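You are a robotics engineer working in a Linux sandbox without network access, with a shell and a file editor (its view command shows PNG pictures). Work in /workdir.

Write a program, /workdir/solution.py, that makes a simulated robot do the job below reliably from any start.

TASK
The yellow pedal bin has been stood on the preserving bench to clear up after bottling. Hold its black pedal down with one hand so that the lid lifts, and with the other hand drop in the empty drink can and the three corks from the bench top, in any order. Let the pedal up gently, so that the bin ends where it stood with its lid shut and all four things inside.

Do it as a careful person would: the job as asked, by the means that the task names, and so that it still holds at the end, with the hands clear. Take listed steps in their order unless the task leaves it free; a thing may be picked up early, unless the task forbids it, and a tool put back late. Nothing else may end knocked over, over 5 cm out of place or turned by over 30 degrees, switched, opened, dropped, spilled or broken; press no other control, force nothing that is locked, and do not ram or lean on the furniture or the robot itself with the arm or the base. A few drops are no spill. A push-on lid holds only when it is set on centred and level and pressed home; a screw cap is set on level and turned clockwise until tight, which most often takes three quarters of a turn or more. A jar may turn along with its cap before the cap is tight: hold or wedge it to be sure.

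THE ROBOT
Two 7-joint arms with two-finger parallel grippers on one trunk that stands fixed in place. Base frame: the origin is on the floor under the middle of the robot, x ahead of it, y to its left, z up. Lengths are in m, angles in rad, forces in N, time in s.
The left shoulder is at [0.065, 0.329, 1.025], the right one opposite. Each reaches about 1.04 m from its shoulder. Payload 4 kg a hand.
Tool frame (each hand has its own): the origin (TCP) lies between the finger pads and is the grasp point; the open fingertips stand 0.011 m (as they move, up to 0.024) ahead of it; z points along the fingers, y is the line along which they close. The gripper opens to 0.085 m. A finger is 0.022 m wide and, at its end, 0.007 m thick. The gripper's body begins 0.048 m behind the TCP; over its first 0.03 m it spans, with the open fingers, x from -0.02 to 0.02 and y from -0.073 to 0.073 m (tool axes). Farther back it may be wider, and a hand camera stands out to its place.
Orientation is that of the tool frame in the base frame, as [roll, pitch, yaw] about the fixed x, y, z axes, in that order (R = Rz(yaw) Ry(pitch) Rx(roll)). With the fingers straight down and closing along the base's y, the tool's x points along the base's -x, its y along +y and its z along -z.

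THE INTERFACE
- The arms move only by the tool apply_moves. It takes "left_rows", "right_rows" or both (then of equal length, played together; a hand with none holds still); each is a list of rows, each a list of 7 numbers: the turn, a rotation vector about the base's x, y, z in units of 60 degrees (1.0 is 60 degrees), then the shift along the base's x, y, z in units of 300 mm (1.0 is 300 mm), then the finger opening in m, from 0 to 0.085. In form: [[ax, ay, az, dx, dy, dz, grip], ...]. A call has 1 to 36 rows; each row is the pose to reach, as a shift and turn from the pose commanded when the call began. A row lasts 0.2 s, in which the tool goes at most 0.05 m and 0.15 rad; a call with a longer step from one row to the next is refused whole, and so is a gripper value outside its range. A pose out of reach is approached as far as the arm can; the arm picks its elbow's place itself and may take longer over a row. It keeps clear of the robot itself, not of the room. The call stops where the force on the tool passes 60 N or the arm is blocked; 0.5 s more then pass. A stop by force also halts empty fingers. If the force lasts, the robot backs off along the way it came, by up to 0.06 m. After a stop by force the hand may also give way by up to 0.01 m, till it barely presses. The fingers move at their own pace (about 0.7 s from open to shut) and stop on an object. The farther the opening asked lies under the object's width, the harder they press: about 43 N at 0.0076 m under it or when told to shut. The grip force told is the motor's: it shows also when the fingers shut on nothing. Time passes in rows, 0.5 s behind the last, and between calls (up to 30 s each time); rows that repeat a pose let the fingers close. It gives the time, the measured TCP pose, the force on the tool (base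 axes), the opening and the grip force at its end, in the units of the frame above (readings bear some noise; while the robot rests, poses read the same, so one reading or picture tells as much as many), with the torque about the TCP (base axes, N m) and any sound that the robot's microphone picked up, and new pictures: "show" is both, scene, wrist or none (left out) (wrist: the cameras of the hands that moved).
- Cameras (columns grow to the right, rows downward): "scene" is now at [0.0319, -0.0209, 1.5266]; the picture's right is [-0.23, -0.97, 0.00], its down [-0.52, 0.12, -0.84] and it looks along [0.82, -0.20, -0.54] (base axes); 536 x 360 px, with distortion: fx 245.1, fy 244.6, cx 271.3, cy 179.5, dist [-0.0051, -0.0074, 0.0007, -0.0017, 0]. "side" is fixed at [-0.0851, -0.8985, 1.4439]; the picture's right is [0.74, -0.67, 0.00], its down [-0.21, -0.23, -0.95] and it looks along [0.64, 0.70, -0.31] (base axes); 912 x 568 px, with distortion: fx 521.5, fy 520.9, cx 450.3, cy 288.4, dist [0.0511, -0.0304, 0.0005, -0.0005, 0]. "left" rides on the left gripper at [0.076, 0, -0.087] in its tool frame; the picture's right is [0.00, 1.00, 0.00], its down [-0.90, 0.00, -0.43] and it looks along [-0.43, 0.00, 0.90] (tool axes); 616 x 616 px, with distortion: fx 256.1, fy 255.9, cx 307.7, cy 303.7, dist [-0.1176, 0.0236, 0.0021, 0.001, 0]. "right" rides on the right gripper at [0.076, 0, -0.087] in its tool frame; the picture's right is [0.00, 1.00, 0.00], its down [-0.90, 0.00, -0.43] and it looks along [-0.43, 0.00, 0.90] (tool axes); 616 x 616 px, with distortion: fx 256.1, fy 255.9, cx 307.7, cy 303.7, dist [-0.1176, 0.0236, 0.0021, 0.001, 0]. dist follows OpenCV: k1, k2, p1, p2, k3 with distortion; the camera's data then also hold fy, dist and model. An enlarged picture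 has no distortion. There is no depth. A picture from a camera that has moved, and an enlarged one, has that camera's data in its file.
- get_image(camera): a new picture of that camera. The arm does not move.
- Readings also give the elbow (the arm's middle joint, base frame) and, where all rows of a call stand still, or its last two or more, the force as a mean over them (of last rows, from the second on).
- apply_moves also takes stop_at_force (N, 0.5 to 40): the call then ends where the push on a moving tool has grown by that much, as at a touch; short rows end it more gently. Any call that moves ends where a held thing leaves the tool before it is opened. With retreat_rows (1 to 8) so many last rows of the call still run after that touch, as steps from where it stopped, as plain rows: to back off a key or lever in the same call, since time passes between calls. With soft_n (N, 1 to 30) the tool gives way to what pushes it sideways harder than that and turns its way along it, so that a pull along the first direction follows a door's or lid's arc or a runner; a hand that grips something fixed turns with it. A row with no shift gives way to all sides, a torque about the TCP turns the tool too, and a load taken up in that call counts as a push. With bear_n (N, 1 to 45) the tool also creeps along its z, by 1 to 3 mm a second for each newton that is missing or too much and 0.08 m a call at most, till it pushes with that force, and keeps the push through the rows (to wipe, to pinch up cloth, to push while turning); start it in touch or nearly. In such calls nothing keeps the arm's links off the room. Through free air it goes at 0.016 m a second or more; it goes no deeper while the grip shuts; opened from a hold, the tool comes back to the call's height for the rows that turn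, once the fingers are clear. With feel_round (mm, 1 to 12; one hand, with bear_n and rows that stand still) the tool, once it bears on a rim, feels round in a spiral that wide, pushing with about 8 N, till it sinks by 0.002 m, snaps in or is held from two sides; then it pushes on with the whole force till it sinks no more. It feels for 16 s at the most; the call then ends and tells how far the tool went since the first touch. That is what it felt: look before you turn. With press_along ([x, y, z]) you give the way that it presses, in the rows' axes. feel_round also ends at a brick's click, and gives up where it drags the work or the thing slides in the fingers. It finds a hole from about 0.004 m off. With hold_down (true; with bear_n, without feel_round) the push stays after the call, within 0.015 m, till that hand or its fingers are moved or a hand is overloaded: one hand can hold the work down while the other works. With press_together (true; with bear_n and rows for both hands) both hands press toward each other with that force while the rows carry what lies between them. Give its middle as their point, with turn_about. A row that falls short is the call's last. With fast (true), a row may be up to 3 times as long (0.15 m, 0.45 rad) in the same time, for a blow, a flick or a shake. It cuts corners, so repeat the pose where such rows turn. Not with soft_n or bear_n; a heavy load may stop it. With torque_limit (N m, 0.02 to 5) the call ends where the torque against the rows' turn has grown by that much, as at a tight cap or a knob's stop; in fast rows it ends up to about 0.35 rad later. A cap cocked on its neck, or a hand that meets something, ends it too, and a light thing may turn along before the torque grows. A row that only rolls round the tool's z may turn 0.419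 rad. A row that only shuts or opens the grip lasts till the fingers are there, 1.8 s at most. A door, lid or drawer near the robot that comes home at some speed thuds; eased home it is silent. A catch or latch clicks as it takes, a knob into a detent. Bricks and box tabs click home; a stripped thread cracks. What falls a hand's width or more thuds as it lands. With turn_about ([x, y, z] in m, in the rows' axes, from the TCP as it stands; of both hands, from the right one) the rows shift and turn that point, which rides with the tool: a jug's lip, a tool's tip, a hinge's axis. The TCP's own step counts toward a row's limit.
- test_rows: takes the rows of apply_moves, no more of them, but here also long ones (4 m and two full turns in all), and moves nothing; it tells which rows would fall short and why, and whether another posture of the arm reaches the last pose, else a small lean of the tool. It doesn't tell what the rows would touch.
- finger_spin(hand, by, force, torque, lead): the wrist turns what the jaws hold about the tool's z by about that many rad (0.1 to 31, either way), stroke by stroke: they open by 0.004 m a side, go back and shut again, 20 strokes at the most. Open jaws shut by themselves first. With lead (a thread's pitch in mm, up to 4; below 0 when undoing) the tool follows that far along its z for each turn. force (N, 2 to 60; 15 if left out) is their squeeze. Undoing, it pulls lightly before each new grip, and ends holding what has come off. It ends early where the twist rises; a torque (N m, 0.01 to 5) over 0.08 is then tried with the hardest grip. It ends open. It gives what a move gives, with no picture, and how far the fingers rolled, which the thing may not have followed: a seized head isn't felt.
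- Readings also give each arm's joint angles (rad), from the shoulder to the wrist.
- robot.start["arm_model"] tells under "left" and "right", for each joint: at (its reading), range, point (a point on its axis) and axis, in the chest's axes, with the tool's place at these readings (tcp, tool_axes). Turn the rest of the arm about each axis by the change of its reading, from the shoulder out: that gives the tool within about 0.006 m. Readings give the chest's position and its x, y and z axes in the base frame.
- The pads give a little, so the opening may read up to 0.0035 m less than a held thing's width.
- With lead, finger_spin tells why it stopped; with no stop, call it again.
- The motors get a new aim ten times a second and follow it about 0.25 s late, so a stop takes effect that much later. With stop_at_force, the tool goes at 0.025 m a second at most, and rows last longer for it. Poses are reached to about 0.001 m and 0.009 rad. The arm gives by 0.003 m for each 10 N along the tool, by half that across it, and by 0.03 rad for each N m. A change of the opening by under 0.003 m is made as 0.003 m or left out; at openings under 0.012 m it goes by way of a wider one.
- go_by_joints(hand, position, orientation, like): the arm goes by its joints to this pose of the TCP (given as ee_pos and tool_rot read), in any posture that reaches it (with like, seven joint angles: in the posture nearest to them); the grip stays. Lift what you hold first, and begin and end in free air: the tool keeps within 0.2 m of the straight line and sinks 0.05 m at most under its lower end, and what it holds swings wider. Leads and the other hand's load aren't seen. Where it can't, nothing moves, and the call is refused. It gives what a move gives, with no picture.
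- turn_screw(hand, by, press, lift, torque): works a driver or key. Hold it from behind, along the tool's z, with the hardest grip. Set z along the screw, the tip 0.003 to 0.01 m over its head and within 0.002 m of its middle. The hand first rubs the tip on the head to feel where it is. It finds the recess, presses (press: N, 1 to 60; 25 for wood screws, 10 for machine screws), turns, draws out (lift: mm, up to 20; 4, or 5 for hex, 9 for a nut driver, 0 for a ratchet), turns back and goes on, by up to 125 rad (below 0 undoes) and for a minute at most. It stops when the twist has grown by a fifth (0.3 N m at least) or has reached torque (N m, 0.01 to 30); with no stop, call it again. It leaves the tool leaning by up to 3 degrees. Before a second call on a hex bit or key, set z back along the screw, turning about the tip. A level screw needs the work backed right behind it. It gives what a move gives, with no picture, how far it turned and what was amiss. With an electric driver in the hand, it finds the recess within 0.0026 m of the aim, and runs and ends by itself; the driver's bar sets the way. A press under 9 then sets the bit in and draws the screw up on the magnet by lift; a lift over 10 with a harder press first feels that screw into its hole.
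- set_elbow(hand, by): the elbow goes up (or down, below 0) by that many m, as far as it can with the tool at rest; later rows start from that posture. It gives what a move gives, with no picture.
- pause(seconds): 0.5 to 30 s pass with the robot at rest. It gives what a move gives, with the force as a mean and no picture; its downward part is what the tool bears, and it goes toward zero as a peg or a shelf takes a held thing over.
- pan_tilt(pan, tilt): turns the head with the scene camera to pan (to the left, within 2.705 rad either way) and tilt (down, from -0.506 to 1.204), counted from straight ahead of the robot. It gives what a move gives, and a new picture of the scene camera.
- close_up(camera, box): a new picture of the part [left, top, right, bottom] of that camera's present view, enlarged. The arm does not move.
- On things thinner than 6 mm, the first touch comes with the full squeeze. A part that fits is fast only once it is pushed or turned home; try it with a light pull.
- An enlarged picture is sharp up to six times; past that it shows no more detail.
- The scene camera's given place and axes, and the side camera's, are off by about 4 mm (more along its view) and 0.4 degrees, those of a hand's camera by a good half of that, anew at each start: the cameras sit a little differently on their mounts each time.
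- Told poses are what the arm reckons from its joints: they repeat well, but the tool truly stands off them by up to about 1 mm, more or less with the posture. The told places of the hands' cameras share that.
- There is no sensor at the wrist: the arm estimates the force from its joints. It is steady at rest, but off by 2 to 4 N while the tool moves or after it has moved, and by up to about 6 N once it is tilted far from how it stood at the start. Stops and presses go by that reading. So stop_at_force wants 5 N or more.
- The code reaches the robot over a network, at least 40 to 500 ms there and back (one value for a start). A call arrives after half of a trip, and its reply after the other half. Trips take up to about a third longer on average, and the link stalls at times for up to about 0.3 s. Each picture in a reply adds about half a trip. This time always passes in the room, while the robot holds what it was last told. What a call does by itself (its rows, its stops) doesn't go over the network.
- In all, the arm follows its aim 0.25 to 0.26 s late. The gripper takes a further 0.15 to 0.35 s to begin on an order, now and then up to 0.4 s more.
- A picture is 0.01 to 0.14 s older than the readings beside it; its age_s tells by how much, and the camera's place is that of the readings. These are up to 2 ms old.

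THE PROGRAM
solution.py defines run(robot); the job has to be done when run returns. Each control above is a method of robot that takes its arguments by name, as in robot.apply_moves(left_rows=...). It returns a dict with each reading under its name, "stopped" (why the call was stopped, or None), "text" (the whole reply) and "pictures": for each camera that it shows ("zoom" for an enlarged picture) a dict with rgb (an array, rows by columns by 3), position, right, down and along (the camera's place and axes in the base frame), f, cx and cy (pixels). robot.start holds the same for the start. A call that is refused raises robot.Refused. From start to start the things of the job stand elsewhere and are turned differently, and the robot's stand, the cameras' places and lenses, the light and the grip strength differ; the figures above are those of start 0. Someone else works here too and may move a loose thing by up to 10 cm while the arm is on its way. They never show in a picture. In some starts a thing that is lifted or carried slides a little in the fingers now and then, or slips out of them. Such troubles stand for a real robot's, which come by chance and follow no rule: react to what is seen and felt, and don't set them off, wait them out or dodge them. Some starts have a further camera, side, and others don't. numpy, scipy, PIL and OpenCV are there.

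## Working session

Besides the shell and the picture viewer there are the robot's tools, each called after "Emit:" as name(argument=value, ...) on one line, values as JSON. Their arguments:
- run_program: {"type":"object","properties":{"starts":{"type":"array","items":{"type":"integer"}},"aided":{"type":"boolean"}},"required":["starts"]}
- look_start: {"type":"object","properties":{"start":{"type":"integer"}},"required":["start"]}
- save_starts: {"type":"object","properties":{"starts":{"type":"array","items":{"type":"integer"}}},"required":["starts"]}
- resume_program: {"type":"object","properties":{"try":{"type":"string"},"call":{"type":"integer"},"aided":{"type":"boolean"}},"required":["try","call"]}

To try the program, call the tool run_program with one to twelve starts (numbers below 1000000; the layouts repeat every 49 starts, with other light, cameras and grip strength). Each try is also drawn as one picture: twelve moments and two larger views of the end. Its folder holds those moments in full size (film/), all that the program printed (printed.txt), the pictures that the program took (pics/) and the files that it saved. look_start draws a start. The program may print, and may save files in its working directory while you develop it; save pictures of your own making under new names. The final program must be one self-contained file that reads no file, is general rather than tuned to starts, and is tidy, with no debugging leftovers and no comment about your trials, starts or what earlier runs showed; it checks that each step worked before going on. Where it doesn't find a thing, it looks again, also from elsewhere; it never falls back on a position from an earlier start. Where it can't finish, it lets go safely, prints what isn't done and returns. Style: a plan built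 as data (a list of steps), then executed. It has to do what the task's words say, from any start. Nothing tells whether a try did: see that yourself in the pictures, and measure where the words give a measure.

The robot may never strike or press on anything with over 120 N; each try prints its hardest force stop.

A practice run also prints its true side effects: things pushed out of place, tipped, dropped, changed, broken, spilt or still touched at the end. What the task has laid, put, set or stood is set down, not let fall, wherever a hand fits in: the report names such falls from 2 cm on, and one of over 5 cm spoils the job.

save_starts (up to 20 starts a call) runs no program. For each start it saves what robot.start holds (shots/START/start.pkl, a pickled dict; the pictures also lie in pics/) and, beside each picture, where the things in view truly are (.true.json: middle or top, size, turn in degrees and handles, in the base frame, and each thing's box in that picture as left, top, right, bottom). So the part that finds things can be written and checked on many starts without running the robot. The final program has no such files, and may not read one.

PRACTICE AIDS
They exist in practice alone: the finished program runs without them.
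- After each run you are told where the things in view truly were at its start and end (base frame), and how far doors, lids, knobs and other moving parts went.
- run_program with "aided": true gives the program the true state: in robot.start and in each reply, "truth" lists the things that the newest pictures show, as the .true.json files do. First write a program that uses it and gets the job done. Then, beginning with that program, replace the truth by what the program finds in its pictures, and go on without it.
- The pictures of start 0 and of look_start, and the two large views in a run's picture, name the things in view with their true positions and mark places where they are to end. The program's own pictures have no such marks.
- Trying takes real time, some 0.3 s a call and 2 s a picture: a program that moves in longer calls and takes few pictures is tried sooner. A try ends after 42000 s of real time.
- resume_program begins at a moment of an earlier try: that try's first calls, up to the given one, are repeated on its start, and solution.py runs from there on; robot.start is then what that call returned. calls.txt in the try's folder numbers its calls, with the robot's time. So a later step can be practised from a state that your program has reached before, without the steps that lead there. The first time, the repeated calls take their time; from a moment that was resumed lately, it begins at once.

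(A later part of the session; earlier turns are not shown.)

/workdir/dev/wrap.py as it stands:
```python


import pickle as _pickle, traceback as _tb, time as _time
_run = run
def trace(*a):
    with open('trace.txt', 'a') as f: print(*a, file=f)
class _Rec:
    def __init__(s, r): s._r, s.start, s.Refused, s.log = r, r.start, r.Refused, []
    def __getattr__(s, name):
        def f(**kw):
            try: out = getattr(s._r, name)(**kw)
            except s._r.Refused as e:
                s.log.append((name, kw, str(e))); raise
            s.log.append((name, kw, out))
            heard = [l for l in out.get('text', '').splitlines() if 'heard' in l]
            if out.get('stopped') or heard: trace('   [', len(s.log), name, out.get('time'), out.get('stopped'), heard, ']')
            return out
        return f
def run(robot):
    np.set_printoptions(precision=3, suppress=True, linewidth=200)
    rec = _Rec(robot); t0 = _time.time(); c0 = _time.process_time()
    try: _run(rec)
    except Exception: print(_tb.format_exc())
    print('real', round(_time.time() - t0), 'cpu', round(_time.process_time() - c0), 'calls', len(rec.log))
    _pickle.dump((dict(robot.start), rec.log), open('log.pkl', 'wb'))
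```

```bash
cd /workdir; ls; cat build.sh; wc -l src/*.py; cat src/p1*.py src/p2*.py
```

```text
__pycache__
build.sh
dev
dev_common.py
pics
runs
shots
solution.py
src
src_bak1
src_bak2
src_bak3
start0
starts.txt
view
#!/bin/bash
# ./build.sh [dev]  -> solution.py (dev: with trace lines and the call recorder)
cd /workdir
if [ "$1" = dev ]; then cat src/p*.py dev/wrap.py > solution.py; else cat src/p*.py | grep -v '^ *trace(' > solution.py; fi
python3 -m py_compile solution.py && wc -l solution.py
  339 src/p1_base.py
  123 src/p2_arm.py
  204 src/p3_see.py
  214 src/p4_find.py
  235 src/p5_poses.py
  108 src/p6_plan.py
  113 src/p7_body.py
  544 src/p8_job.py
 1880 total
"""Hold the pedal of the yellow bin down and drop in the drink can and the three corks.

The head camera surveys the bench. A plan is then built as a list of steps and executed:
things that the dropping hand cannot get at are passed over to its side, the bin is turned
on the spot if its pedal cannot be reached, one hand holds the pedal while the other drops
the things in, the pedal is eased up, and the bin is turned back.

A pose is [x, y, z, heading, pitch, roll] in m and degrees: the fingers point along the
heading, pitched down, and at roll 0 the hand camera is on top.
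"""
import itertools
from dataclasses import dataclass, field, replace

import cv2
import numpy as np
from numpy.lib.stride_tricks import sliding_window_view
from scipy.ndimage import map_coordinates
from scipy.optimize import linear_sum_assignment, minimize
from scipy.spatial.distance import cdist
from scipy.spatial.transform import Rotation

SIDES = ("left", "right")
OTHER = {"left": "right", "right": "left"}
OUTWARD = {"left": 1.0, "right": -1.0}
UP = np.array([0.0, 0.0, 1.0])

BENCH_Z, BENCH_LENGTH = 0.86, 1.58
SHELF_Z, SHELF_DEPTH = 1.48, 0.23
WANTED = {"can": 1, "cork": 3}
SIZES = {"can": (0.033, 0.115), "cork": (0.012, 0.042)}  # radius, length

# Round things are outlined as (height over the bench, radius).
BIN_YELLOW = ((0.024, 0.119), (0.345, 0.119), (0.354, 0.124), (0.366, 0.114), (0.378, 0.075), (0.383, 0.01))
OUTLINES = {"can": ((0.014, 0.033), (0.095, 0.033), (0.115, 0.028)), "cork": ((0.0, 0.0125), (0.042, 0.0125))}
CROCK_POT = ((0.125, 0.06), (0.17, 0.083), (0.25, 0.083), (0.32, 0.053))
CRUET_GLASS = ((0.004, 0.027), (0.025, 0.032), (0.066, 0.031), (0.092, 0.022))
CRUET = (0.035, 0.09)
BIN_RADIUS, BIN_MOUTH, BIN_RIM_Z, BIN_TOP_Z = 0.125, 0.11, 1.208, 1.245

# The bin's black parts: span toward the pedal, half width, span in z.
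BIN_PARTS = {"pedal": ((0.124, 0.173), 0.044, (0.894, 0.904)),
             "tab": ((0.122, 0.142), 0.038, (1.208, 1.214)),
             "hinge": ((-0.132, -0.12), 0.033, (1.178, 1.222))}
PEDAL_SPOT, PEDAL_Z, PEDAL_TRAVEL = 0.152, 0.904, 0.028
LID_OPEN = 68.0


class Trouble(Exception):
    """A step did not work out."""


# ---------------------------------------------------------------- geometry

def unit(v):
    return v / np.maximum(np.linalg.norm(v, axis=-1, keepdims=True), 1e-9)


def dot(a, b):
    return (a * b).sum(-1)


def ramp(values, low, high):
    """0 at `low`, 1 at `high`."""
    return np.clip((values - low) / (high - low), 0, 1)


def wrap(degrees):
    return (degrees + 180.0) % 360.0 - 180.0


def level(degrees):
    """The horizontal unit vector with this heading."""
    a = np.radians(degrees)
    return np.stack([np.cos(a), np.sin(a), np.zeros_like(a)], -1)


def heading_of(v):
    return np.degrees(np.arctan2(v[..., 1], v[..., 0]))


def at_height(xy, z):
    return np.array([xy[0], xy[1], z])


def apart(a, b):
    """Horizontal distance."""
    return np.linalg.norm(a[..., :2] - b[..., :2], axis=-1)


def grid(*axes):
    return np.array(list(itertools.product(*axes)), float)


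def frames(poses):
    """Tool axes, as matrix columns, of poses or of their last three numbers."""
    poses = np.asarray(poses, float)
    ahead = level(poses[..., -3])
    pitch, roll = np.radians(poses[..., -2, None]), np.radians(poses[..., -1, None])
    z = ahead * np.cos(pitch) - UP * np.sin(pitch)
    top = ahead * np.sin(pitch) + UP * np.cos(pitch)
    x = top * np.cos(roll) + np.cross(z, top) * np.sin(roll)
    return np.stack([x, np.cross(z, x), z], -1)


def aimed(points, angles, lead=(0.0, 0.0, 0.0)):
    """Poses with these angles that put the tool point `lead` at `points`."""
    places = points - frames(angles) @ np.asarray(lead, float)
    return np.concatenate([places, np.broadcast_to(angles, places.shape)], -1)


def shifted(poses, by):
    moved = np.array(poses, float)
    moved[..., :3] += by
    return moved


def backed(poses, distance):
    return shifted(poses, -distance * frames(poses)[..., 2])


def between(a, b, count):
    """`count` poses from a to b, on an axis before the last."""
    share = np.linspace(0.0, 1.0, count)[:, None]
    return a[..., None, :] * (1 - share) + b[..., None, :] * share


def rings(foot, outline, axis=UP, count=32):
    """Points on a body of revolution."""
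    first = unit(np.cross(axis, [0.3, 0.2, 0.9]))
    angle = np.linspace(0, 2 * np.pi, count, endpoint=False)[:, None]
    circle = np.cos(angle) * first + np.sin(angle) * np.cross(axis, first)
    return np.concatenate([foot + height * axis + radius * circle for height, radius in outline])


# ---------------------------------------------------------------- the room

@dataclass
class Cylinder:
    centre: np.ndarray
    radius: float
    half: float
    axis: np.ndarray = field(default_factory=UP.copy)

    def distance(self, points):
        offset = points - self.centre
        along = offset @ self.axis
        out = np.sqrt(np.maximum(dot(offset, offset) - along ** 2, 0)) - self.radius
        over = np.abs(along) - self.half
        return np.minimum(np.maximum(out, over), 0) + np.hypot(np.maximum(out, 0), np.maximum(over, 0))

    def corners(self):
        return rings(self.centre, ((-self.half, self.radius), (self.half, self.radius)), self.axis)


def post(xy, radius, top, bottom=BENCH_Z):
    return Cylinder(at_height(xy, (top + bottom) / 2), radius, (top - bottom) / 2)


class Box:
    """An upright box with spans along a heading, to the left of it and in z."""

    def __init__(self, origin, heading, *spans):
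        self.axes = np.array([level(heading), level(heading + 90.0), UP])
        spans = np.array(spans, float)
        self.centre = at_height(origin, 0.0) + spans.mean(1) @ self.axes
        self.half = np.ptp(spans, axis=1) / 2

    def distance(self, points):
        out = np.abs((points - self.centre) @ self.axes.T) - self.half
        return np.minimum(out.max(-1), 0) + np.linalg.norm(np.maximum(out, 0), axis=-1)

    def corners(self):
        return self.centre + (grid((-1, 1), (-1, 1), (-1, 1)) * self.half) @ self.axes


@dataclass
class Balls:
    balls: np.ndarray  # rows of x, y, z, radius

    def distance(self, points):
        return (cdist(points, self.balls[:, :3]) - self.balls[:, 3]).min(1, initial=1.0)


@dataclass
class Bench:
    heading: float  # toward the wall
    front: float
    wall: float
    end: float      # its right end, counted to the left

    def local(self, points):
        return points @ level(self.heading), points @ level(self.heading + 90.0)

    def point(self, depth, along):
        depth, along = np.asarray(depth)[..., None], np.asarray(along)[..., None]
        return depth * level(self.heading) + along * level(self.heading + 90.0) + BENCH_Z * UP

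    def inset(self, points):
        """How far points lie inside the edges of the top."""
        depth, along = self.local(points)
        return np.min([depth - self.front, self.wall - depth, along - self.end, self.end + BENCH_LENGTH - along], 0)

    def solids(self):
        """The wall, the shelf with its brackets, and the cabinet past the right end with its handles."""
        spans = [((self.wall, 3), (-3, 3), (0, 3)),
                 ((self.wall - 0.03, 3), (-3, 3), (SHELF_Z - 0.09, 3)),
                 ((self.wall - SHELF_DEPTH, 3), (-3, 3), (SHELF_Z, 3)),
                 ((self.front - 0.08, 3), (-3, self.end - 0.03), (0, 3)),
                 ((self.front - 0.14, 3), (-3, self.end - 0.07), (0, 3))]
        return [Box((0, 0), self.heading, *s) for s in spans]


def crock_solids(xy, heading):
    """The vinegar crock with its tap, on a round seat with four splayed legs."""
    steps = ((0.091, 0.095, 0.125), (0.085, 0.125, 0.275), (0.068, 0.275, 0.323))
    tap = post(xy - 0.105 * level(heading)[:2], 0.032, BENCH_Z + 0.2, BENCH_Z + 0.11)
    legs = [Cylinder(at_height(xy, BENCH_Z + 0.05) + 0.092 * out, 0.011, 0.052, unit(UP - 0.2 * out))
            for out in level(heading + np.arange(45.0, 360.0, 90.0))]
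    return [post(xy, radius, BENCH_Z + top, BENCH_Z + bottom) for radius, bottom, top in steps] + [tap] + legs


def crusher_solids(front, heading):
    """The can crusher with its raised lever, from the middle of its plate's front edge."""
    steps = (((0, 0.26), 0.063, 0.025), ((0.13, 0.26), 0.035, 0.27), ((0.19, 0.26), 0.018, 0.47))
    return [Box(front, heading, span, (-half, half), (BENCH_Z, BENCH_Z + top)) for span, half, top in steps]


@dataclass
class Bin:
    xy: np.ndarray
    yaw: float = 0.0  # where its pedal points
    is_open: bool = False
    rough: bool = True  # placed by the head camera alone

    def part(self, name):
        out, half, heights = BIN_PARTS[name]
        return Box(self.xy, self.yaw, out, (-half, half), heights)

    def pedal_spot(self):
        return at_height(self.xy, PEDAL_Z) + PEDAL_SPOT * level(self.yaw)

    def body(self):
        return post(self.xy, BIN_RADIUS, BIN_RIM_Z if self.is_open else BIN_TOP_Z)

    def raised_lid(self):
        ahead, angle = level(self.yaw), np.radians(LID_OPEN)
        along = ahead * np.cos(angle) + UP * np.sin(angle)
        normal = UP * np.cos(angle) - ahead * np.sin(angle)
        hinge = at_height(self.xy, BIN_RIM_Z) - BIN_RADIUS * ahead
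        return [Cylinder(hinge + BIN_RADIUS * along + 0.015 * normal, BIN_RADIUS + 0.003, 0.022, normal),
                Cylinder(hinge + 0.245 * along + 0.004 * normal, 0.04, 0.008, normal)]

    def solids(self, pedal=True):
        lid = self.raised_lid() if self.is_open else [self.part("tab")]
        return [self.body(), self.part("hinge")] + lid + [self.part("pedal")] * pedal

    def swept(self):
        """The rings through which its pedal and its lid's parts go as it is turned."""
        return [post(self.xy, 0.18, PEDAL_Z + 0.005), post(self.xy, 0.146, BIN_TOP_Z - 0.015, 1.175)]


@dataclass(eq=False)
class Thing:
    kind: str
    xy: np.ndarray
    lying: float = None  # the heading of its axis, if it does not stand
    rough: bool = True   # placed by the head camera

    def solid(self):
        radius, length = SIZES[self.kind]
        if self.lying is None:
            return post(self.xy, radius, BENCH_Z + length)
        return Cylinder(at_height(self.xy, BENCH_Z + radius), radius, length / 2, level(self.lying))

    def is_like(self, other):
        """Whether a grasp that was chosen for the other one suits this one, once shifted."""
        if self.lying is None or other.lying is None:
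            return self.lying is other.lying and apart(self.xy, other.xy) < 0.02
        return abs(wrap(2 * (self.lying - other.lying))) < 24 and apart(self.xy, other.xy) < 0.02

    def outline(self):
        """Points on the part of it that stands out from the wood."""
        solid, length = self.solid(), SIZES[self.kind][1]
        return rings(solid.centre - length / 2 * solid.axis, OUTLINES[self.kind], solid.axis, 16)

    def balls(self):
        """Spheres (x, y, z, radius) that fill it."""
        solid = self.solid()
        steps = np.linspace(-1, 1, 3)[:, None] * (solid.half - 0.6 * solid.radius)
        return np.c_[solid.centre + steps * solid.axis, np.full(3, 1.15 * solid.radius)]


@dataclass
class Room:
    bin: Bin = None
    bench: Bench = None
    crock: list = field(default_factory=list)  # this and the next three are lists of solids
    crusher: list = field(default_factory=list)
    clutter: list = field(default_factory=list)
    cruet: list = field(default_factory=list)
    things: list = field(default_factory=list)  # the can and the corks that lie about

    def others(self):
        """The solids on the bench that hide what is behind them."""
        return self.crock + self.crusher + self.clutter + self.bin.solids()

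    def surroundings(self, without=()):
        """All solids but the bin's."""
        loose = [thing.solid() for thing in self.things if thing not in without]
        return self.bench.solids() + self.crock + self.crusher + self.clutter + self.cruet + loose

    def solids(self, without=()):
        return self.surroundings(without) + self.bin.solids()

    def free_places(self, thing, solids):
        """Places near the bench's front to set a thing down, with costs for distance and closeness; best first."""
        bench = self.bench
        middle = bench.local(at_height(self.bin.xy, 0))[1]
        places = bench.point(*grid(bench.front + np.arange(0.07, 0.24, 0.04), middle + np.arange(-0.6, 0.6, 0.04)).T)
        probes = np.c_[places + 0.03 * UP, np.full(len(places), SIZES[thing.kind][0])][:, None]
        gaps = gap_to(solids + self.bin.swept(), probes)
        costs = 1.5 * apart(places, thing.xy) + ramp(gaps, 0.09, 0.03) + 0.3 * ramp(bench.inset(places), 0.15, 0.07)
        free = (gaps > 0.05) & (bench.inset(places) > 0.06)
        return sorted(zip(places[free, :2], costs[free]), key=lambda place: place[1])


def gap_to(solids, balls):
    """The least gap between each set of spheres [..., n, 4] and the solids, up to 0.1 m."""
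    sets = balls.reshape(-1, *balls.shape[-2:])
    points, radii = sets[..., :3], sets[..., 3]
    middles = points.mean(1)
    extents = (np.linalg.norm(points - middles[:, None], axis=-1) + radii).max(1)
    least = np.full(len(sets), 0.1)
    for solid in solids:
        near = np.nonzero(solid.distance(middles) - extents < least)[0]
        if len(near):
            gaps = solid.distance(points[near].reshape(-1, 3)).reshape(len(near), -1) - radii[near]
            least[near] = np.minimum(least[near], gaps.min(1))
    return least.reshape(balls.shape[:-2])


# ---------------------------------------------------------------- the arms

FULL_OPEN = 0.085
TRUNK = post((0.0, 0.0), 0.09, 1.65, 0.0)


def finger_reach(opening):
    """How far the fingertips stand ahead of the TCP."""
    return np.sqrt(0.0575 ** 2 - (opening / 2 - 0.0057) ** 2) - 0.033


def finger_balls(opening):
    """Spheres in the tool frame that fill the two finger pads."""
    y, tip = opening / 2 + 0.0035, finger_reach(opening)
    return grid((-0.005, 0.005), (-y, y), (tip - 0.006, tip - 0.022), (0.007,))


def hand_balls(opening):
    """Spheres in the tool frame that fill the hand behind the pads, with its cameras."""
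    w, tip, share = opening / 2, finger_reach(opening), opening / FULL_OPEN
    joint = np.array([w + 0.024, tip - 0.051])
    knuckle = np.array([0.055 + 0.007 * share, -0.064 - 0.023 * share])
    paired = [(0, w + 0.011, tip - 0.036, 0.014), (0, *joint, 0.015), (0, *(joint + knuckle) / 2, 0.017),
              (0, *knuckle, 0.019), (0, w / 2 + 0.011, -0.056, 0.02), (0, 0.026, -0.078, 0.026),
              (0.06, 0.026, -0.16, 0.028)]
    single = [(0, 0, -0.105, 0.043), (0, 0, -0.14, 0.046), (0, 0, -0.185, 0.049), (0, 0, -0.23, 0.052),
              (0.081, 0, -0.098, 0.031), (0.055, 0, -0.125, 0.024)]
    return np.concatenate([paired, np.array(paired) * [1, -1, 1, 1], single])


def gripper_balls(opening):
    return np.concatenate([finger_balls(opening), hand_balls(opening)])


def placed(balls, places, axes):
    """Spheres of the tool frame in the base frame."""
    centres = places[..., None, :] + balls[:, :3] @ np.swapaxes(axes, -1, -2)
    return np.concatenate([centres, np.broadcast_to(balls[:, 3:], centres.shape[:-1] + (1,))], -1)


def link_balls(shoulder, elbow, wrist):
    """Spheres that fill the upper arm, the forearm and the wrist joint."""
    stations = [(shoulder, elbow, share, 0.065) for share in (0.25, 0.5, 0.75)]
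    stations += [(elbow, wrist, *s) for s in ((0, 0.08), (0.25, 0.065), (0.5, 0.055), (0.75, 0.062), (1, 0.072))]
    centres = np.stack([a + share * (b - a) for a, b, share, _ in stations], -2)
    radii = np.array([[s[3]] for s in stations])
    return np.concatenate([centres, np.broadcast_to(radii, centres.shape[:-1] + (1,))], -1)


class Arm:
    """The kinematics of one arm, which is worked with its elbow up."""

    def __init__(self, start, side):
        model, chest = start["arm_model"][side], np.array(start["chest position"])
        self.zero = np.array(model["at"])
        self.limits = np.array(model["range"])[:, 1]
        self.points = np.array(model["point"]) + chest
        self.joint_axes = unit(np.array(model["axis"]))
        self.tcp = np.array(model["tcp"]) + chest
        self.tool_axes = np.array(model["tool_axes"]).T
        self.shoulder = at_height(self.points[0], self.points[1, 2])
        self.upper, self.fore, self.tool = np.linalg.norm(
            np.diff([*self.points[[1, 3, 5]], self.tcp], axis=0), axis=1)

    def forward(self, joints):
        """The TCP, the tool's axes and the joints' places at these joint angles."""
        turn, shift, places = np.eye(3), np.zeros(3), []
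        turns = Rotation.from_rotvec(self.joint_axes * (joints - self.zero)[:, None]).as_matrix()
        for point, own in zip(self.points, turns):
            places.append(turn @ point + shift)
            shift, turn = turn @ (point - own @ point) + shift, turn @ own
        return turn @ self.tcp + shift, turn @ self.tool_axes, places

    def balls_at(self, joints, opening):
        tcp, axes, places = self.forward(np.asarray(joints))
        return np.concatenate([link_balls(self.shoulder, places[3], places[5]),
                               placed(gripper_balls(opening), tcp, axes)])

    def balls_in(self, pose, opening):
        return np.concatenate([self.limb(pose)[0], placed(gripper_balls(opening), pose[:3], frames(pose))])

    def bearing(self, point):
        return float(heading_of(point[:2] - self.shoulder[:2]))

    def solve(self, poses):
        """The joint angles, the elbow and the wrist at these poses, and how much reach and range is to spare."""
        axes = frames(poses)
        tool = axes[..., 2]
        wrist = poses[..., :3] - self.tool * tool
        span = np.linalg.norm(wrist - self.shoulder, axis=-1)
        line = unit(wrist - self.shoulder)
        side = unit(np.cross(UP, line))
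        along = (self.upper ** 2 - self.fore ** 2 + span ** 2) / (2 * span)
        rise = np.sqrt(np.maximum(self.upper ** 2 - along ** 2, 0))
        elbow = self.shoulder + along[..., None] * line + rise[..., None] * np.cross(line, side)
        upper, fore = unit(elbow - self.shoulder), unit(wrist - elbow)
        ahead, aside, under = dot(tool, fore), dot(tool, side), dot(tool, np.cross(side, fore))
        carried = side - (aside / np.maximum(1 + ahead, 0.1))[..., None] * (fore + tool)
        twist, bend = np.arctan2(dot(carried, axes[..., 0]), -dot(carried, axes[..., 1])), np.arctan2(aside, under)
        sense = self.joint_axes[0, 2]
        joints = np.stack([sense * np.radians(heading_of(line)), np.arctan2(dot(np.cross(UP, upper), side), upper[..., 2]),
                           0 * span, np.arccos(dot(upper, fore).clip(-1, 1)), -sense * bend,
                           np.arccos(ahead.clip(-1, 1)), sense * (twist + bend)], -1)
        to_wrist_flip = np.hypot(aside, np.maximum(under, 0)) - 0.05
        spare = np.min([self.upper + self.fore - 0.012 - span, apart(wrist, self.shoulder) - 0.14,
                        0.3 * to_wrist_flip, 0.12 * (self.limits - 0.12 - np.abs(joints)).min(-1)], 0)
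        return joints, elbow, wrist, spare

    def posture(self, pose):
        return self.solve(pose)[0]

    def limb(self, poses):
        """The links' spheres at these poses, and how much is to spare."""
        _, elbow, wrist, spare = self.solve(poses)
        return link_balls(self.shoulder, elbow, wrist), spare

    def straying(self, joints, goal, middle):
        """How far from its middle pose the hand passes when the joints go evenly to a goal."""
        passed, meant = (self.balls_at(j, FULL_OPEN)[-len(gripper_balls(0.0)):]
                         for j in ((joints + self.posture(goal)) / 2, self.posture(middle)))
        return np.linalg.norm(passed - meant, axis=1).max()
```

```bash
cd /workdir; cat src/p3*.py src/p4*.py
```

```text
# ---------------------------------------------------------------- pictures

def blur(image, sigma):
    return cv2.GaussianBlur(image, (0, 0), sigma)


def disc(radius):
    size = 2 * int(round(radius)) + 1
    return cv2.getStructuringElement(cv2.MORPH_ELLIPSE, (size, size))


def patches(mask, thickness, least):
    """The pixels (u, v) of each connected patch that is thick and large enough, largest first."""
    mask = cv2.morphologyEx(np.uint8(mask), cv2.MORPH_OPEN, disc(thickness / 2))
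    _, labels, stats, _ = cv2.connectedComponentsWithStats(mask)
    order = 1 + np.argsort(-stats[1:, cv2.CC_STAT_AREA])
    return [np.argwhere(labels == i)[:, ::-1] for i in order[:12] if stats[i, cv2.CC_STAT_AREA] >= least]


def lens_of(picture):
    return np.array([[picture["f"], 0, picture["cx"]],
                     [0, picture.get("fy", picture["f"]), picture["cy"]], [0, 0, 1.0]])


def axes_of(picture):
    return Rotation.from_matrix([picture["right"], picture["down"], picture["along"]]).as_matrix()


def undistorted(picture):
    rgb = np.ascontiguousarray(picture["rgb"], np.uint8)
    return cv2.undistort(rgb, lens_of(picture), np.array(picture["dist"], float)) if "dist" in picture else rgb


def mosaic(picture, zooms, times=3):
    """A picture, enlarged, with sharper pictures of its parts pasted in."""
    rgb = cv2.resize(undistorted(picture), None, fx=times, fy=times, interpolation=cv2.INTER_CUBIC)
    whole = {key: picture[key] for key in ("position", "right", "down", "along")}
    whole.update(rgb=rgb, f=times * picture["f"], fy=times * picture.get("fy", picture["f"]),
                 cx=times * (picture["cx"] + 0.5) - 0.5, cy=times * (picture["cy"] + 0.5) - 0.5)
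    for zoom in zooms:
        warp = lens_of(whole) @ axes_of(whole) @ axes_of(zoom).T @ np.linalg.inv(lens_of(zoom))
        tile = np.dstack([zoom["rgb"], np.full(zoom["rgb"].shape[:2], 255)]).astype(np.uint8)
        tile = cv2.warpPerspective(tile, warp, rgb.shape[1::-1])
        inside = tile[..., 3] == 255
        rgb[inside] = np.clip(tile[inside, :3] * (rgb[inside].mean() / tile[inside, :3].mean()), 1, 255)
    return whole


class View:
    """An undistorted picture with its camera.

    `light`, `red` and `yellow` are log G, log R/G and log G/B, less those of the bench's wood,
    which takes out exposure and colour cast. `seen` is false where the robot is in the way.
    """

    def __init__(self, picture, robot_balls, on_hand=False):
        self.rgb, self.lens = undistorted(picture), lens_of(picture)
        self.origin, self.axes = np.array(picture["position"], float), axes_of(picture)
        self.on_hand = on_hand
        self.height, self.width = self.rgb.shape[:2]
        self.coarse = np.dstack(np.meshgrid(np.arange(0, self.width, 4), np.arange(0, self.height, 4)))
        rays = self.rays(self.coarse)
        self.seen = self.enlarged(self.unblocked(rays, robot_balls)) & self.rgb.any(-1)
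        r, g, b = np.moveaxis(np.log(self.rgb.astype(np.float32) + 4), -1, 0)
        tones = np.dstack([blur(g, 0.6), blur(r - g, 1.2), blur(g - b, 1.2)])
        wood = self.wood_tone(tones[::4, ::4][self.seen[::4, ::4] & (rays[..., 2] < -0.25)])
        self.light, self.red, self.yellow = np.moveaxis(tones - wood, -1, 0)

    @staticmethod
    def wood_tone(tones):
        wood = np.array([4.8, 0.28, 0.49], np.float32)
        for spread in ((0.9, 0.16, 0.2), (0.6, 0.08, 0.12), (0.5, 0.05, 0.08)):
            like = tones[(np.abs(tones - wood) < spread).all(1)]
            if len(like) > 50:
                wood = np.median(like, 0)
        return wood

    def unblocked(self, rays, balls):
        blocked = np.zeros(rays.shape[:2], bool)
        for *centre, radius in balls:
            offset = centre - self.origin
            reach = np.linalg.norm(offset)
            if reach > radius + 0.02:
                blocked |= rays @ offset > reach * np.cos(np.arcsin(radius / reach) + 0.02)
        return ~blocked

    def enlarged(self, coarse_mask):
        return np.kron(coarse_mask, np.ones((4, 4), bool))[:self.height, :self.width]

    def rays(self, uv):
        flat = (uv - self.lens[:2, 2]) / np.diag(self.lens)[:2]
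        return unit(np.concatenate([flat, np.ones_like(flat[..., :1])], -1) @ self.axes)

    def project(self, points):
        local = (points - self.origin) @ self.axes.T
        return local[..., :2] / np.maximum(local[..., 2:], 0.02) * np.diag(self.lens)[:2] + self.lens[:2, 2]

    def on_plane(self, uv, z):
        rays = self.rays(uv)
        return self.origin + rays * (z - self.origin[2]) / np.minimum(rays[..., 2:], -1e-3)

    def scale(self, point):
        """Pixels per metre at a point, as the mean of both directions."""
        offset = point - self.origin
        depth = max(offset @ self.axes[2], 0.05)
        return self.lens[0, 0] * np.sqrt(np.linalg.norm(offset) / depth) / depth

    def sample(self, image, points):
        """Values of an image at a two-dimensional array of points; 0 outside the picture."""
        uv = self.project(points).astype(np.float32)
        return cv2.remap(image.astype(np.float32), uv, None, cv2.INTER_LINEAR)

    def hull(self, points):
        return cv2.convexHull(self.project(points).astype(np.float32))[:, 0]

    def covered(self, solids, margin=0.0, above=0.0):
        """The pixels that solids cover, or their parts above a height."""
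        mask = np.zeros((self.height, self.width), np.uint8)
        for solid in solids:
            corners = np.maximum(solid.corners(), [-9, -9, above])
            corners = corners[(corners - self.origin) @ self.axes[2] > 0.02]
            if len(corners) > 2:
                outline = np.int32(np.round(self.hull(corners)))
                cv2.fillConvexPoly(mask, outline, 1)
                cv2.polylines(mask, [outline], True, 1, int(2 * margin * self.scale(solid.centre)) + 1)
        return mask > 0

    def over(self, bench, inset):
        """The pixels that look at the bench's top."""
        return self.enlarged(bench.inset(self.on_plane(self.coarse, BENCH_Z)) > inset)

    def near(self, points):
        """Whether small things at these places are near enough to be told."""
        return apart(points, self.origin) < (0.33 if self.on_hand else 1.4)

    def bin_yellow(self):
        return ramp(self.yellow, 0.1, 0.34) * (self.red > -0.16) * (self.red < 0.12)

    def black(self):
        return ramp(self.light, -0.3, -0.7) * ramp(self.yellow, 0.02, -0.12) * (self.yellow > -0.75)

    def clay(self):
        return ramp(self.red, 0.05, 0.15) * (self.yellow > -0.3)

    def blue(self):
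        return (self.yellow < -0.75) & (self.red < -0.35)

    def teal(self):
        return (self.red < -0.4) & (self.yellow < -0.1) & (self.yellow > -0.6) & (self.light > -0.8)

    def green(self):
        return (self.red < -0.22) & (self.yellow > -0.05)

    def unlike_wood(self):
        return ramp(np.hypot(self.red / 0.11, self.yellow / 0.17), 0.6, 1.4)

    def strange(self):
        return np.hypot(self.red, self.yellow) > 0.25

    def woody(self):
        """Wood, also in shadow or behind glass, unless it is overexposed."""
        like = (np.abs(self.yellow) < 0.2) & (np.abs(self.red + 0.04) < 0.16) & (self.light > -0.8)
        return cv2.erode(np.uint8(like & self.seen & (self.rgb[..., 0] < 250)), disc(3)) > 0

    def glassy(self):
        """The faint green that glass gives to the wood behind it."""
        tint, wood = 0.6 * self.yellow - self.red, np.float32(self.woody())
        usual = blur((tint * wood)[::4, ::4], 15) / (blur(wood[::4, ::4], 15) + 1e-3)
        return ramp(blur(tint, 2) - cv2.resize(usual, (self.width, self.height)), 0.004, 0.024) * wood

    def speckled(self):
        """Cork: the colour of wood, but with edges in all directions instead of a grain."""
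        du, dv = (cv2.Sobel(self.light, cv2.CV_32F, *order) / 8 for order in ((1, 0), (0, 1)))
        uu, uv, vv = (blur(product, 2.5) for product in (du * du, du * dv, dv * dv))
        weaker = np.sqrt(np.maximum((uu + vv) / 2 - np.hypot((uu - vv) / 2, uv), 0))
        red, yellow = blur(self.red, 3), blur(self.yellow, 3)
        by_black = cv2.dilate(cv2.erode(np.uint8(self.light < -0.9), disc(3)), disc(9))
        return ramp(weaker, 0.015, 0.045) * (np.abs(red) < 0.15) * (np.abs(yellow + 0.07) < 0.25) * (1 - by_black)


class Evidence:
    """Per-pixel votes for (+1) and against (-1) something, to be summed within outlines."""

    def __init__(self, view, belief, valid=True):
        self.view = view
        votes = (2 * belief.astype(np.float32) - 1) * (view.seen & valid)
        self.sums = np.pad(np.cumsum(votes, 1, np.float32), ((1, 1), (1, 0)))

    def within(self, points):
        """The votes within the outline of a convex body."""
        corners = self.view.hull(points).astype(float)
        edges = np.roll(corners, -1, 0) - corners
        pieces = np.clip(np.abs(edges[:, 1]), 1, 400).astype(int)
        edge = np.repeat(np.arange(len(edges)), pieces)
        share = (np.arange(len(edge)) - (np.cumsum(pieces) - pieces)[edge] + 0.5) / pieces[edge]
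        u, v = (corners[edge] + share[:, None] * edges[edge]).T
        sums = map_coordinates(self.sums, [v + 1, u + 0.5], order=1, mode="nearest")
        return float(sums @ (edges[edge, 1] / pieces[edge]))

    def share(self, points):
        """The same as a share of the outline's area."""
        return self.within(points) / max(cv2.contourArea(self.view.hull(points)), 1.0)


# ---------------------------------------------------------------- finding things

def best_fit(score, guess, steps):
    """The parameters near a guess with the highest score."""
    guess, steps = np.asarray(guess, float), np.asarray(steps, float)
    simplex = np.vstack([np.zeros(len(guess)), np.eye(len(guess))])
    found = minimize(lambda x: -score(guess + x * steps), simplex[0], method="Nelder-Mead",
                     options={"initial_simplex": simplex, "xatol": 0.02, "fatol": 1e3})
    return guess + found.x * steps


def standing(xy, outline):
    return rings(at_height(xy, BENCH_Z), outline)


def fit_round(evidence, outline, starts):
    """The best place for an upright body of revolution, and the greatest share of votes for it."""
    if not len(starts):
        return None, 0.0
    weights = [(3.0 if e.view.on_hand else 1.0) / e.view.scale(at_height(starts[0], 1.0)) ** 2 for e in evidence]

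    def score(xy):
        return 1e6 * np.dot(weights, [e.within(standing(xy, outline)) for e in evidence])

    xy = max((best_fit(score, start, (0.02, 0.02)) for start in starts), key=score)
    return xy, max(e.share(standing(xy, outline)) for e in evidence)


def spot_round(view, belief, outline):
    """Rough places of upright bodies of one colour."""
    middle = BENCH_Z + (outline[0][0] + outline[-1][0]) / 2
    places = [view.on_plane(uv.mean(0), middle)[:2] for uv in patches((belief > 0.5) & view.seen, 4, 100)[:4]]
    return [xy for xy in places if np.linalg.norm(xy) < 1.6]


def find_bin(views, guess=None, yaws=np.arange(-180.0, 180.0, 2.0)):
    """The shut bin's place and the way its pedal points, out of these ways; or None."""
    starts = [guess.xy] if guess else spot_round(views[0], views[0].bin_yellow(), BIN_YELLOW)
    evidence = [Evidence(view, view.bin_yellow()) for view in views]
    own, share = fit_round(evidence[:1], BIN_YELLOW, starts)
    if share < 0.1:
        return None
    xy = fit_round(evidence, BIN_YELLOW, [own])[0]
    scores = sum(parts_shown(view, xy if view.on_hand else own, yaws) for view in views)
    top = np.maximum(scores - scores.max() + 0.1 * np.ptp(scores), 0) + 1e-12
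    top *= np.abs(wrap(yaws - yaws[scores.argmax()])) < 20
    return Bin(xy, float(heading_of(top @ level(yaws))), rough=not any(view.on_hand for view in views))


def parts_shown(view, xy, yaws):
    """For each way that the bin's pedal may point, the area over which a view bears its black parts out."""
    belief = (0.35 + 0.65 * view.black()) * (1 - view.bin_yellow())
    near = Evidence(view, belief)
    far = Evidence(view, belief, ~view.covered([post(xy, BIN_RADIUS - 0.003, BIN_TOP_Z - 0.02)]))
    areas = np.zeros(len(yaws))
    for (i, yaw), name in itertools.product(enumerate(yaws), BIN_PARTS):
        part = Bin(xy, yaw).part(name)
        facing = unit(part.centre[:2] - xy) @ (view.origin[:2] - xy) > BIN_RADIUS
        areas[i] += (near if facing else far).within(part.corners()) / view.scale(part.centre) ** 2
    return areas


def mouth_shows(view, bin_):
    """Whether the bin's dark inside shows where the shut lid would be, or None if hidden."""
    mouth = Cylinder(at_height(bin_.xy, BIN_RIM_Z), 0.8 * BIN_MOUTH, 0.001)
    pixels = view.covered([mouth]) & view.seen
    return bool(view.bin_yellow()[pixels].mean() < 0.6) if pixels.sum() > 50 else None


def find_bench(view, bin_):
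    """The bench's direction and edges, from the wood around the bin; or None."""
    offsets = np.arange(-1.0, 1.0, 0.005)
    wood = (view.unlike_wood() < 0.5) & view.seen

    def plan(image, heading):
        bench = Bench(heading, 0, 0, 0)
        depth, along = bench.local(at_height(bin_.xy, 0))
        depths, alongs = depth + offsets[60:300], along + offsets
        return view.sample(image, bench.point(depths[:, None], alongs[None, :])), depths, alongs

    def straightness(heading):
        return (np.diff(plan(wood, heading)[0].sum(1), axis=0).clip(None, 0) ** 2).sum()

    heading = max(heading_of(bin_.xy) + np.arange(-45.0, 45.0, 1.5), key=straightness)
    heading = float(max(heading + np.arange(-1.5, 1.6, 0.25), key=straightness))
    share, depths, alongs = plan(wood, heading)
    rows = share.sum(1)
    middle = int(np.argmin(np.abs(offsets[60:300])))
    back = middle + int(np.argmax(rows[middle:-4] - rows[middle + 4:])) + 2
    columns = share[back - 80:back - 10].mean(0) > 0.25
    if rows[back - 10] < 60 or not columns.any():
        return None
    light = plan(view.light, heading)[0]
    shown = (plan(view.seen, heading)[0] > 0.99) & columns
    rises = ((light[2:] - light[:-2] > 0.15) & shown[2:] & shown[:-2]).sum(1)[:back - 85]
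    front = np.nonzero(rises >= 0.5 * rises.max())[0][-1] + 1
    return Bench(heading, depths[front], depths[back], alongs[np.argmax(columns)])


def find_crock(views, room, least):
    """Solids for the clay crock on its stand, if it gets at least this share of the votes."""
    starts = [xy for view in views for xy in spot_round(view, view.clay(), CROCK_POT)
              if room.bench.inset(at_height(xy, 0)) > 0]
    xy, share = fit_round([Evidence(view, view.clay(), view.bin_yellow() < 0.5) for view in views], CROCK_POT, starts)
    trace("crock", xy, share)
    return crock_solids(xy, room.bench.heading) if share > least else []


def find_crusher(view, room):
    """Solids for the can crusher, known by its blue plate; or none."""
    bench = room.bench
    for uv in patches(view.blue() & view.seen, 2, 60)[:1]:
        points = view.on_plane(uv, BENCH_Z + 0.01)
        depth, along = bench.local(points[bench.inset(points) > 0.08])
        if len(depth) > 60:
            front = bench.point(np.percentile(depth, 1), np.percentile(along, (2, 98)).mean())
            return crusher_solids(front, bench.heading)
    return []


def likely_places(view, belief, bench, solids, size, least):
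    """Free places on the bench where the belief is strongest over a body of this size, best first."""
    (radius, length), step = size, 0.004
    cells = bench.point(np.arange(bench.front, bench.wall, step)[:, None], bench.end + np.arange(0, BENCH_LENGTH, step))
    strength = blur(np.mean([view.sample(belief, cells + share * length * UP) for share in (0.2, 0.5, 0.8)], 0),
                    0.5 * radius / step)
    peaks = (strength > least) & (strength >= cv2.dilate(strength, disc(1.5 * radius / step)))
    peaks &= view.near(cells)
    places = cells[peaks][np.argsort(-strength[peaks])]
    probes = np.c_[places + 0.02 * UP, np.full(len(places), 0.5 * radius)]
    return places[gap_to(solids, probes[:, None]) > 0][:8, :2]


def fit_thing(evidence, kind, xy):
    """The thing near a place, standing or lying, and the share of votes for it."""
    radius = SIZES[kind][0]

    def votes(x):
        return evidence.within(Thing(kind, x[:2], *x[2:]).outline())

    upright = best_fit(votes, xy, (radius / 2, radius / 2))
    lying = best_fit(votes, max(([*xy, heading] for heading in range(0, 180, 20)), key=votes),
                     (radius / 2, radius / 2, 15))
    best = lying if votes(lying) > 1.15 * max(votes(upright), 0) else upright
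    thing = Thing(kind, best[:2], *best[2:], rough=not evidence.view.on_hand)
    return thing, evidence.share(thing.outline())


def find_can(view, room):
    """The can as a list of one or none. It is known by its teal label, or from above where it is expected."""
    teal, others = view.teal() & view.seen, room.others()
    valid = teal | view.over(room.bench, 0.015) & ~view.covered(others, 0.004)
    belief = view.unlike_wood() * ~view.green()
    places = [view.on_plane(uv.mean(0), BENCH_Z + 0.07) for uv in patches(teal, 2, 25)[:5]]
    places = [place[:2] for place in places
              if room.bench.inset(place) > -0.02 and min(solid.distance(place) for solid in others) > 0]
    if view.on_hand:
        places += list(likely_places(view, belief * (valid & view.seen), room.bench, others, SIZES["can"], 0.5)[:2])
    evidence, label = Evidence(view, belief, valid), Evidence(view, 0.5 + 0.5 * teal)
    fits = sorted((fit_thing(evidence, "can", xy) for xy in places), key=lambda fit: -fit[1])
    known = [thing.xy for thing in room.things if thing.kind == "can" and view.on_hand]
    return [can for can, share in fits if view.near(can.xy) and (
        share > 0.2 and label.share(can.outline()) > 0.05
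        or share > 0.6 and any(apart(can.xy, xy) < 0.15 for xy in known))][:1]


def find_corks(view, room, cans):
    others, belief = room.others() + [can.solid() for can in cans], view.speckled()
    valid = view.seen & ~view.covered(others, 0.004, above=BENCH_Z + 0.045)
    corks = []
    for xy in likely_places(view, belief * valid, room.bench, others, SIZES["cork"], 0.25):
        cork, share = fit_thing(Evidence(view, belief, valid), "cork", xy)
        if share > 0.5:
            corks.append(cork)
            valid &= ~view.covered([cork.solid()], 0.002)
    return corks[:WANTED["cork"]]


def find_things(view, room):
    cans = find_can(view, room)
    return cans + find_corks(view, room, cans)


def standing_in(view, uv):
    """An upright cylinder that accounts for a patch of the picture."""
    offsets = (view.on_plane(uv, BENCH_Z) - view.origin)[:, :2]
    middle = heading_of(offsets.mean(0))
    low, high = np.percentile(wrap(heading_of(offsets) - middle), (0.5, 99.5))
    near, far = np.percentile(np.linalg.norm(offsets, axis=1), (0.5, 99.5))
    sine = np.sin(np.radians(high - low) / 2)
    radius = near * sine
    height = (view.origin[2] - BENCH_Z) * (1 - (near + radius) / far)
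    return post(view.origin + (near + 0.5 * radius) * level(middle + (low + high) / 2), radius,
                BENCH_Z + np.clip(height, 1.6 * radius, 0.2))


def find_clutter(view, room):
    """Solids for the other coloured things that stand on the bench."""
    known = room.others() + [thing.solid() for thing in room.things]
    free = view.seen & view.over(room.bench, 0.03) & ~view.covered(known, 0.012)
    return [standing_in(view, uv) for mask in (view.green(), view.strange() & ~view.green())
            for uv in patches(mask & free, view.width / 100, view.width ** 2 / 2000)]


def find_cruet(view, room):
    """A solid for the glass cruet, as a list of one or none."""
    solids = room.crock + room.crusher + room.bin.solids() + [thing.solid() for thing in room.things]
    glassy, valid = view.glassy(), view.over(room.bench, 0.0) & ~view.covered(solids) & view.woody()
    places = likely_places(view, glassy * valid, room.bench, solids, CRUET, 0.3)
    xy, share = fit_round([Evidence(view, glassy, valid)], CRUET_GLASS, places[:3])
    trace("cruet", xy, share)
    return [post(xy, CRUET[0], BENCH_Z + CRUET[1])] if share > 0.42 else []
```

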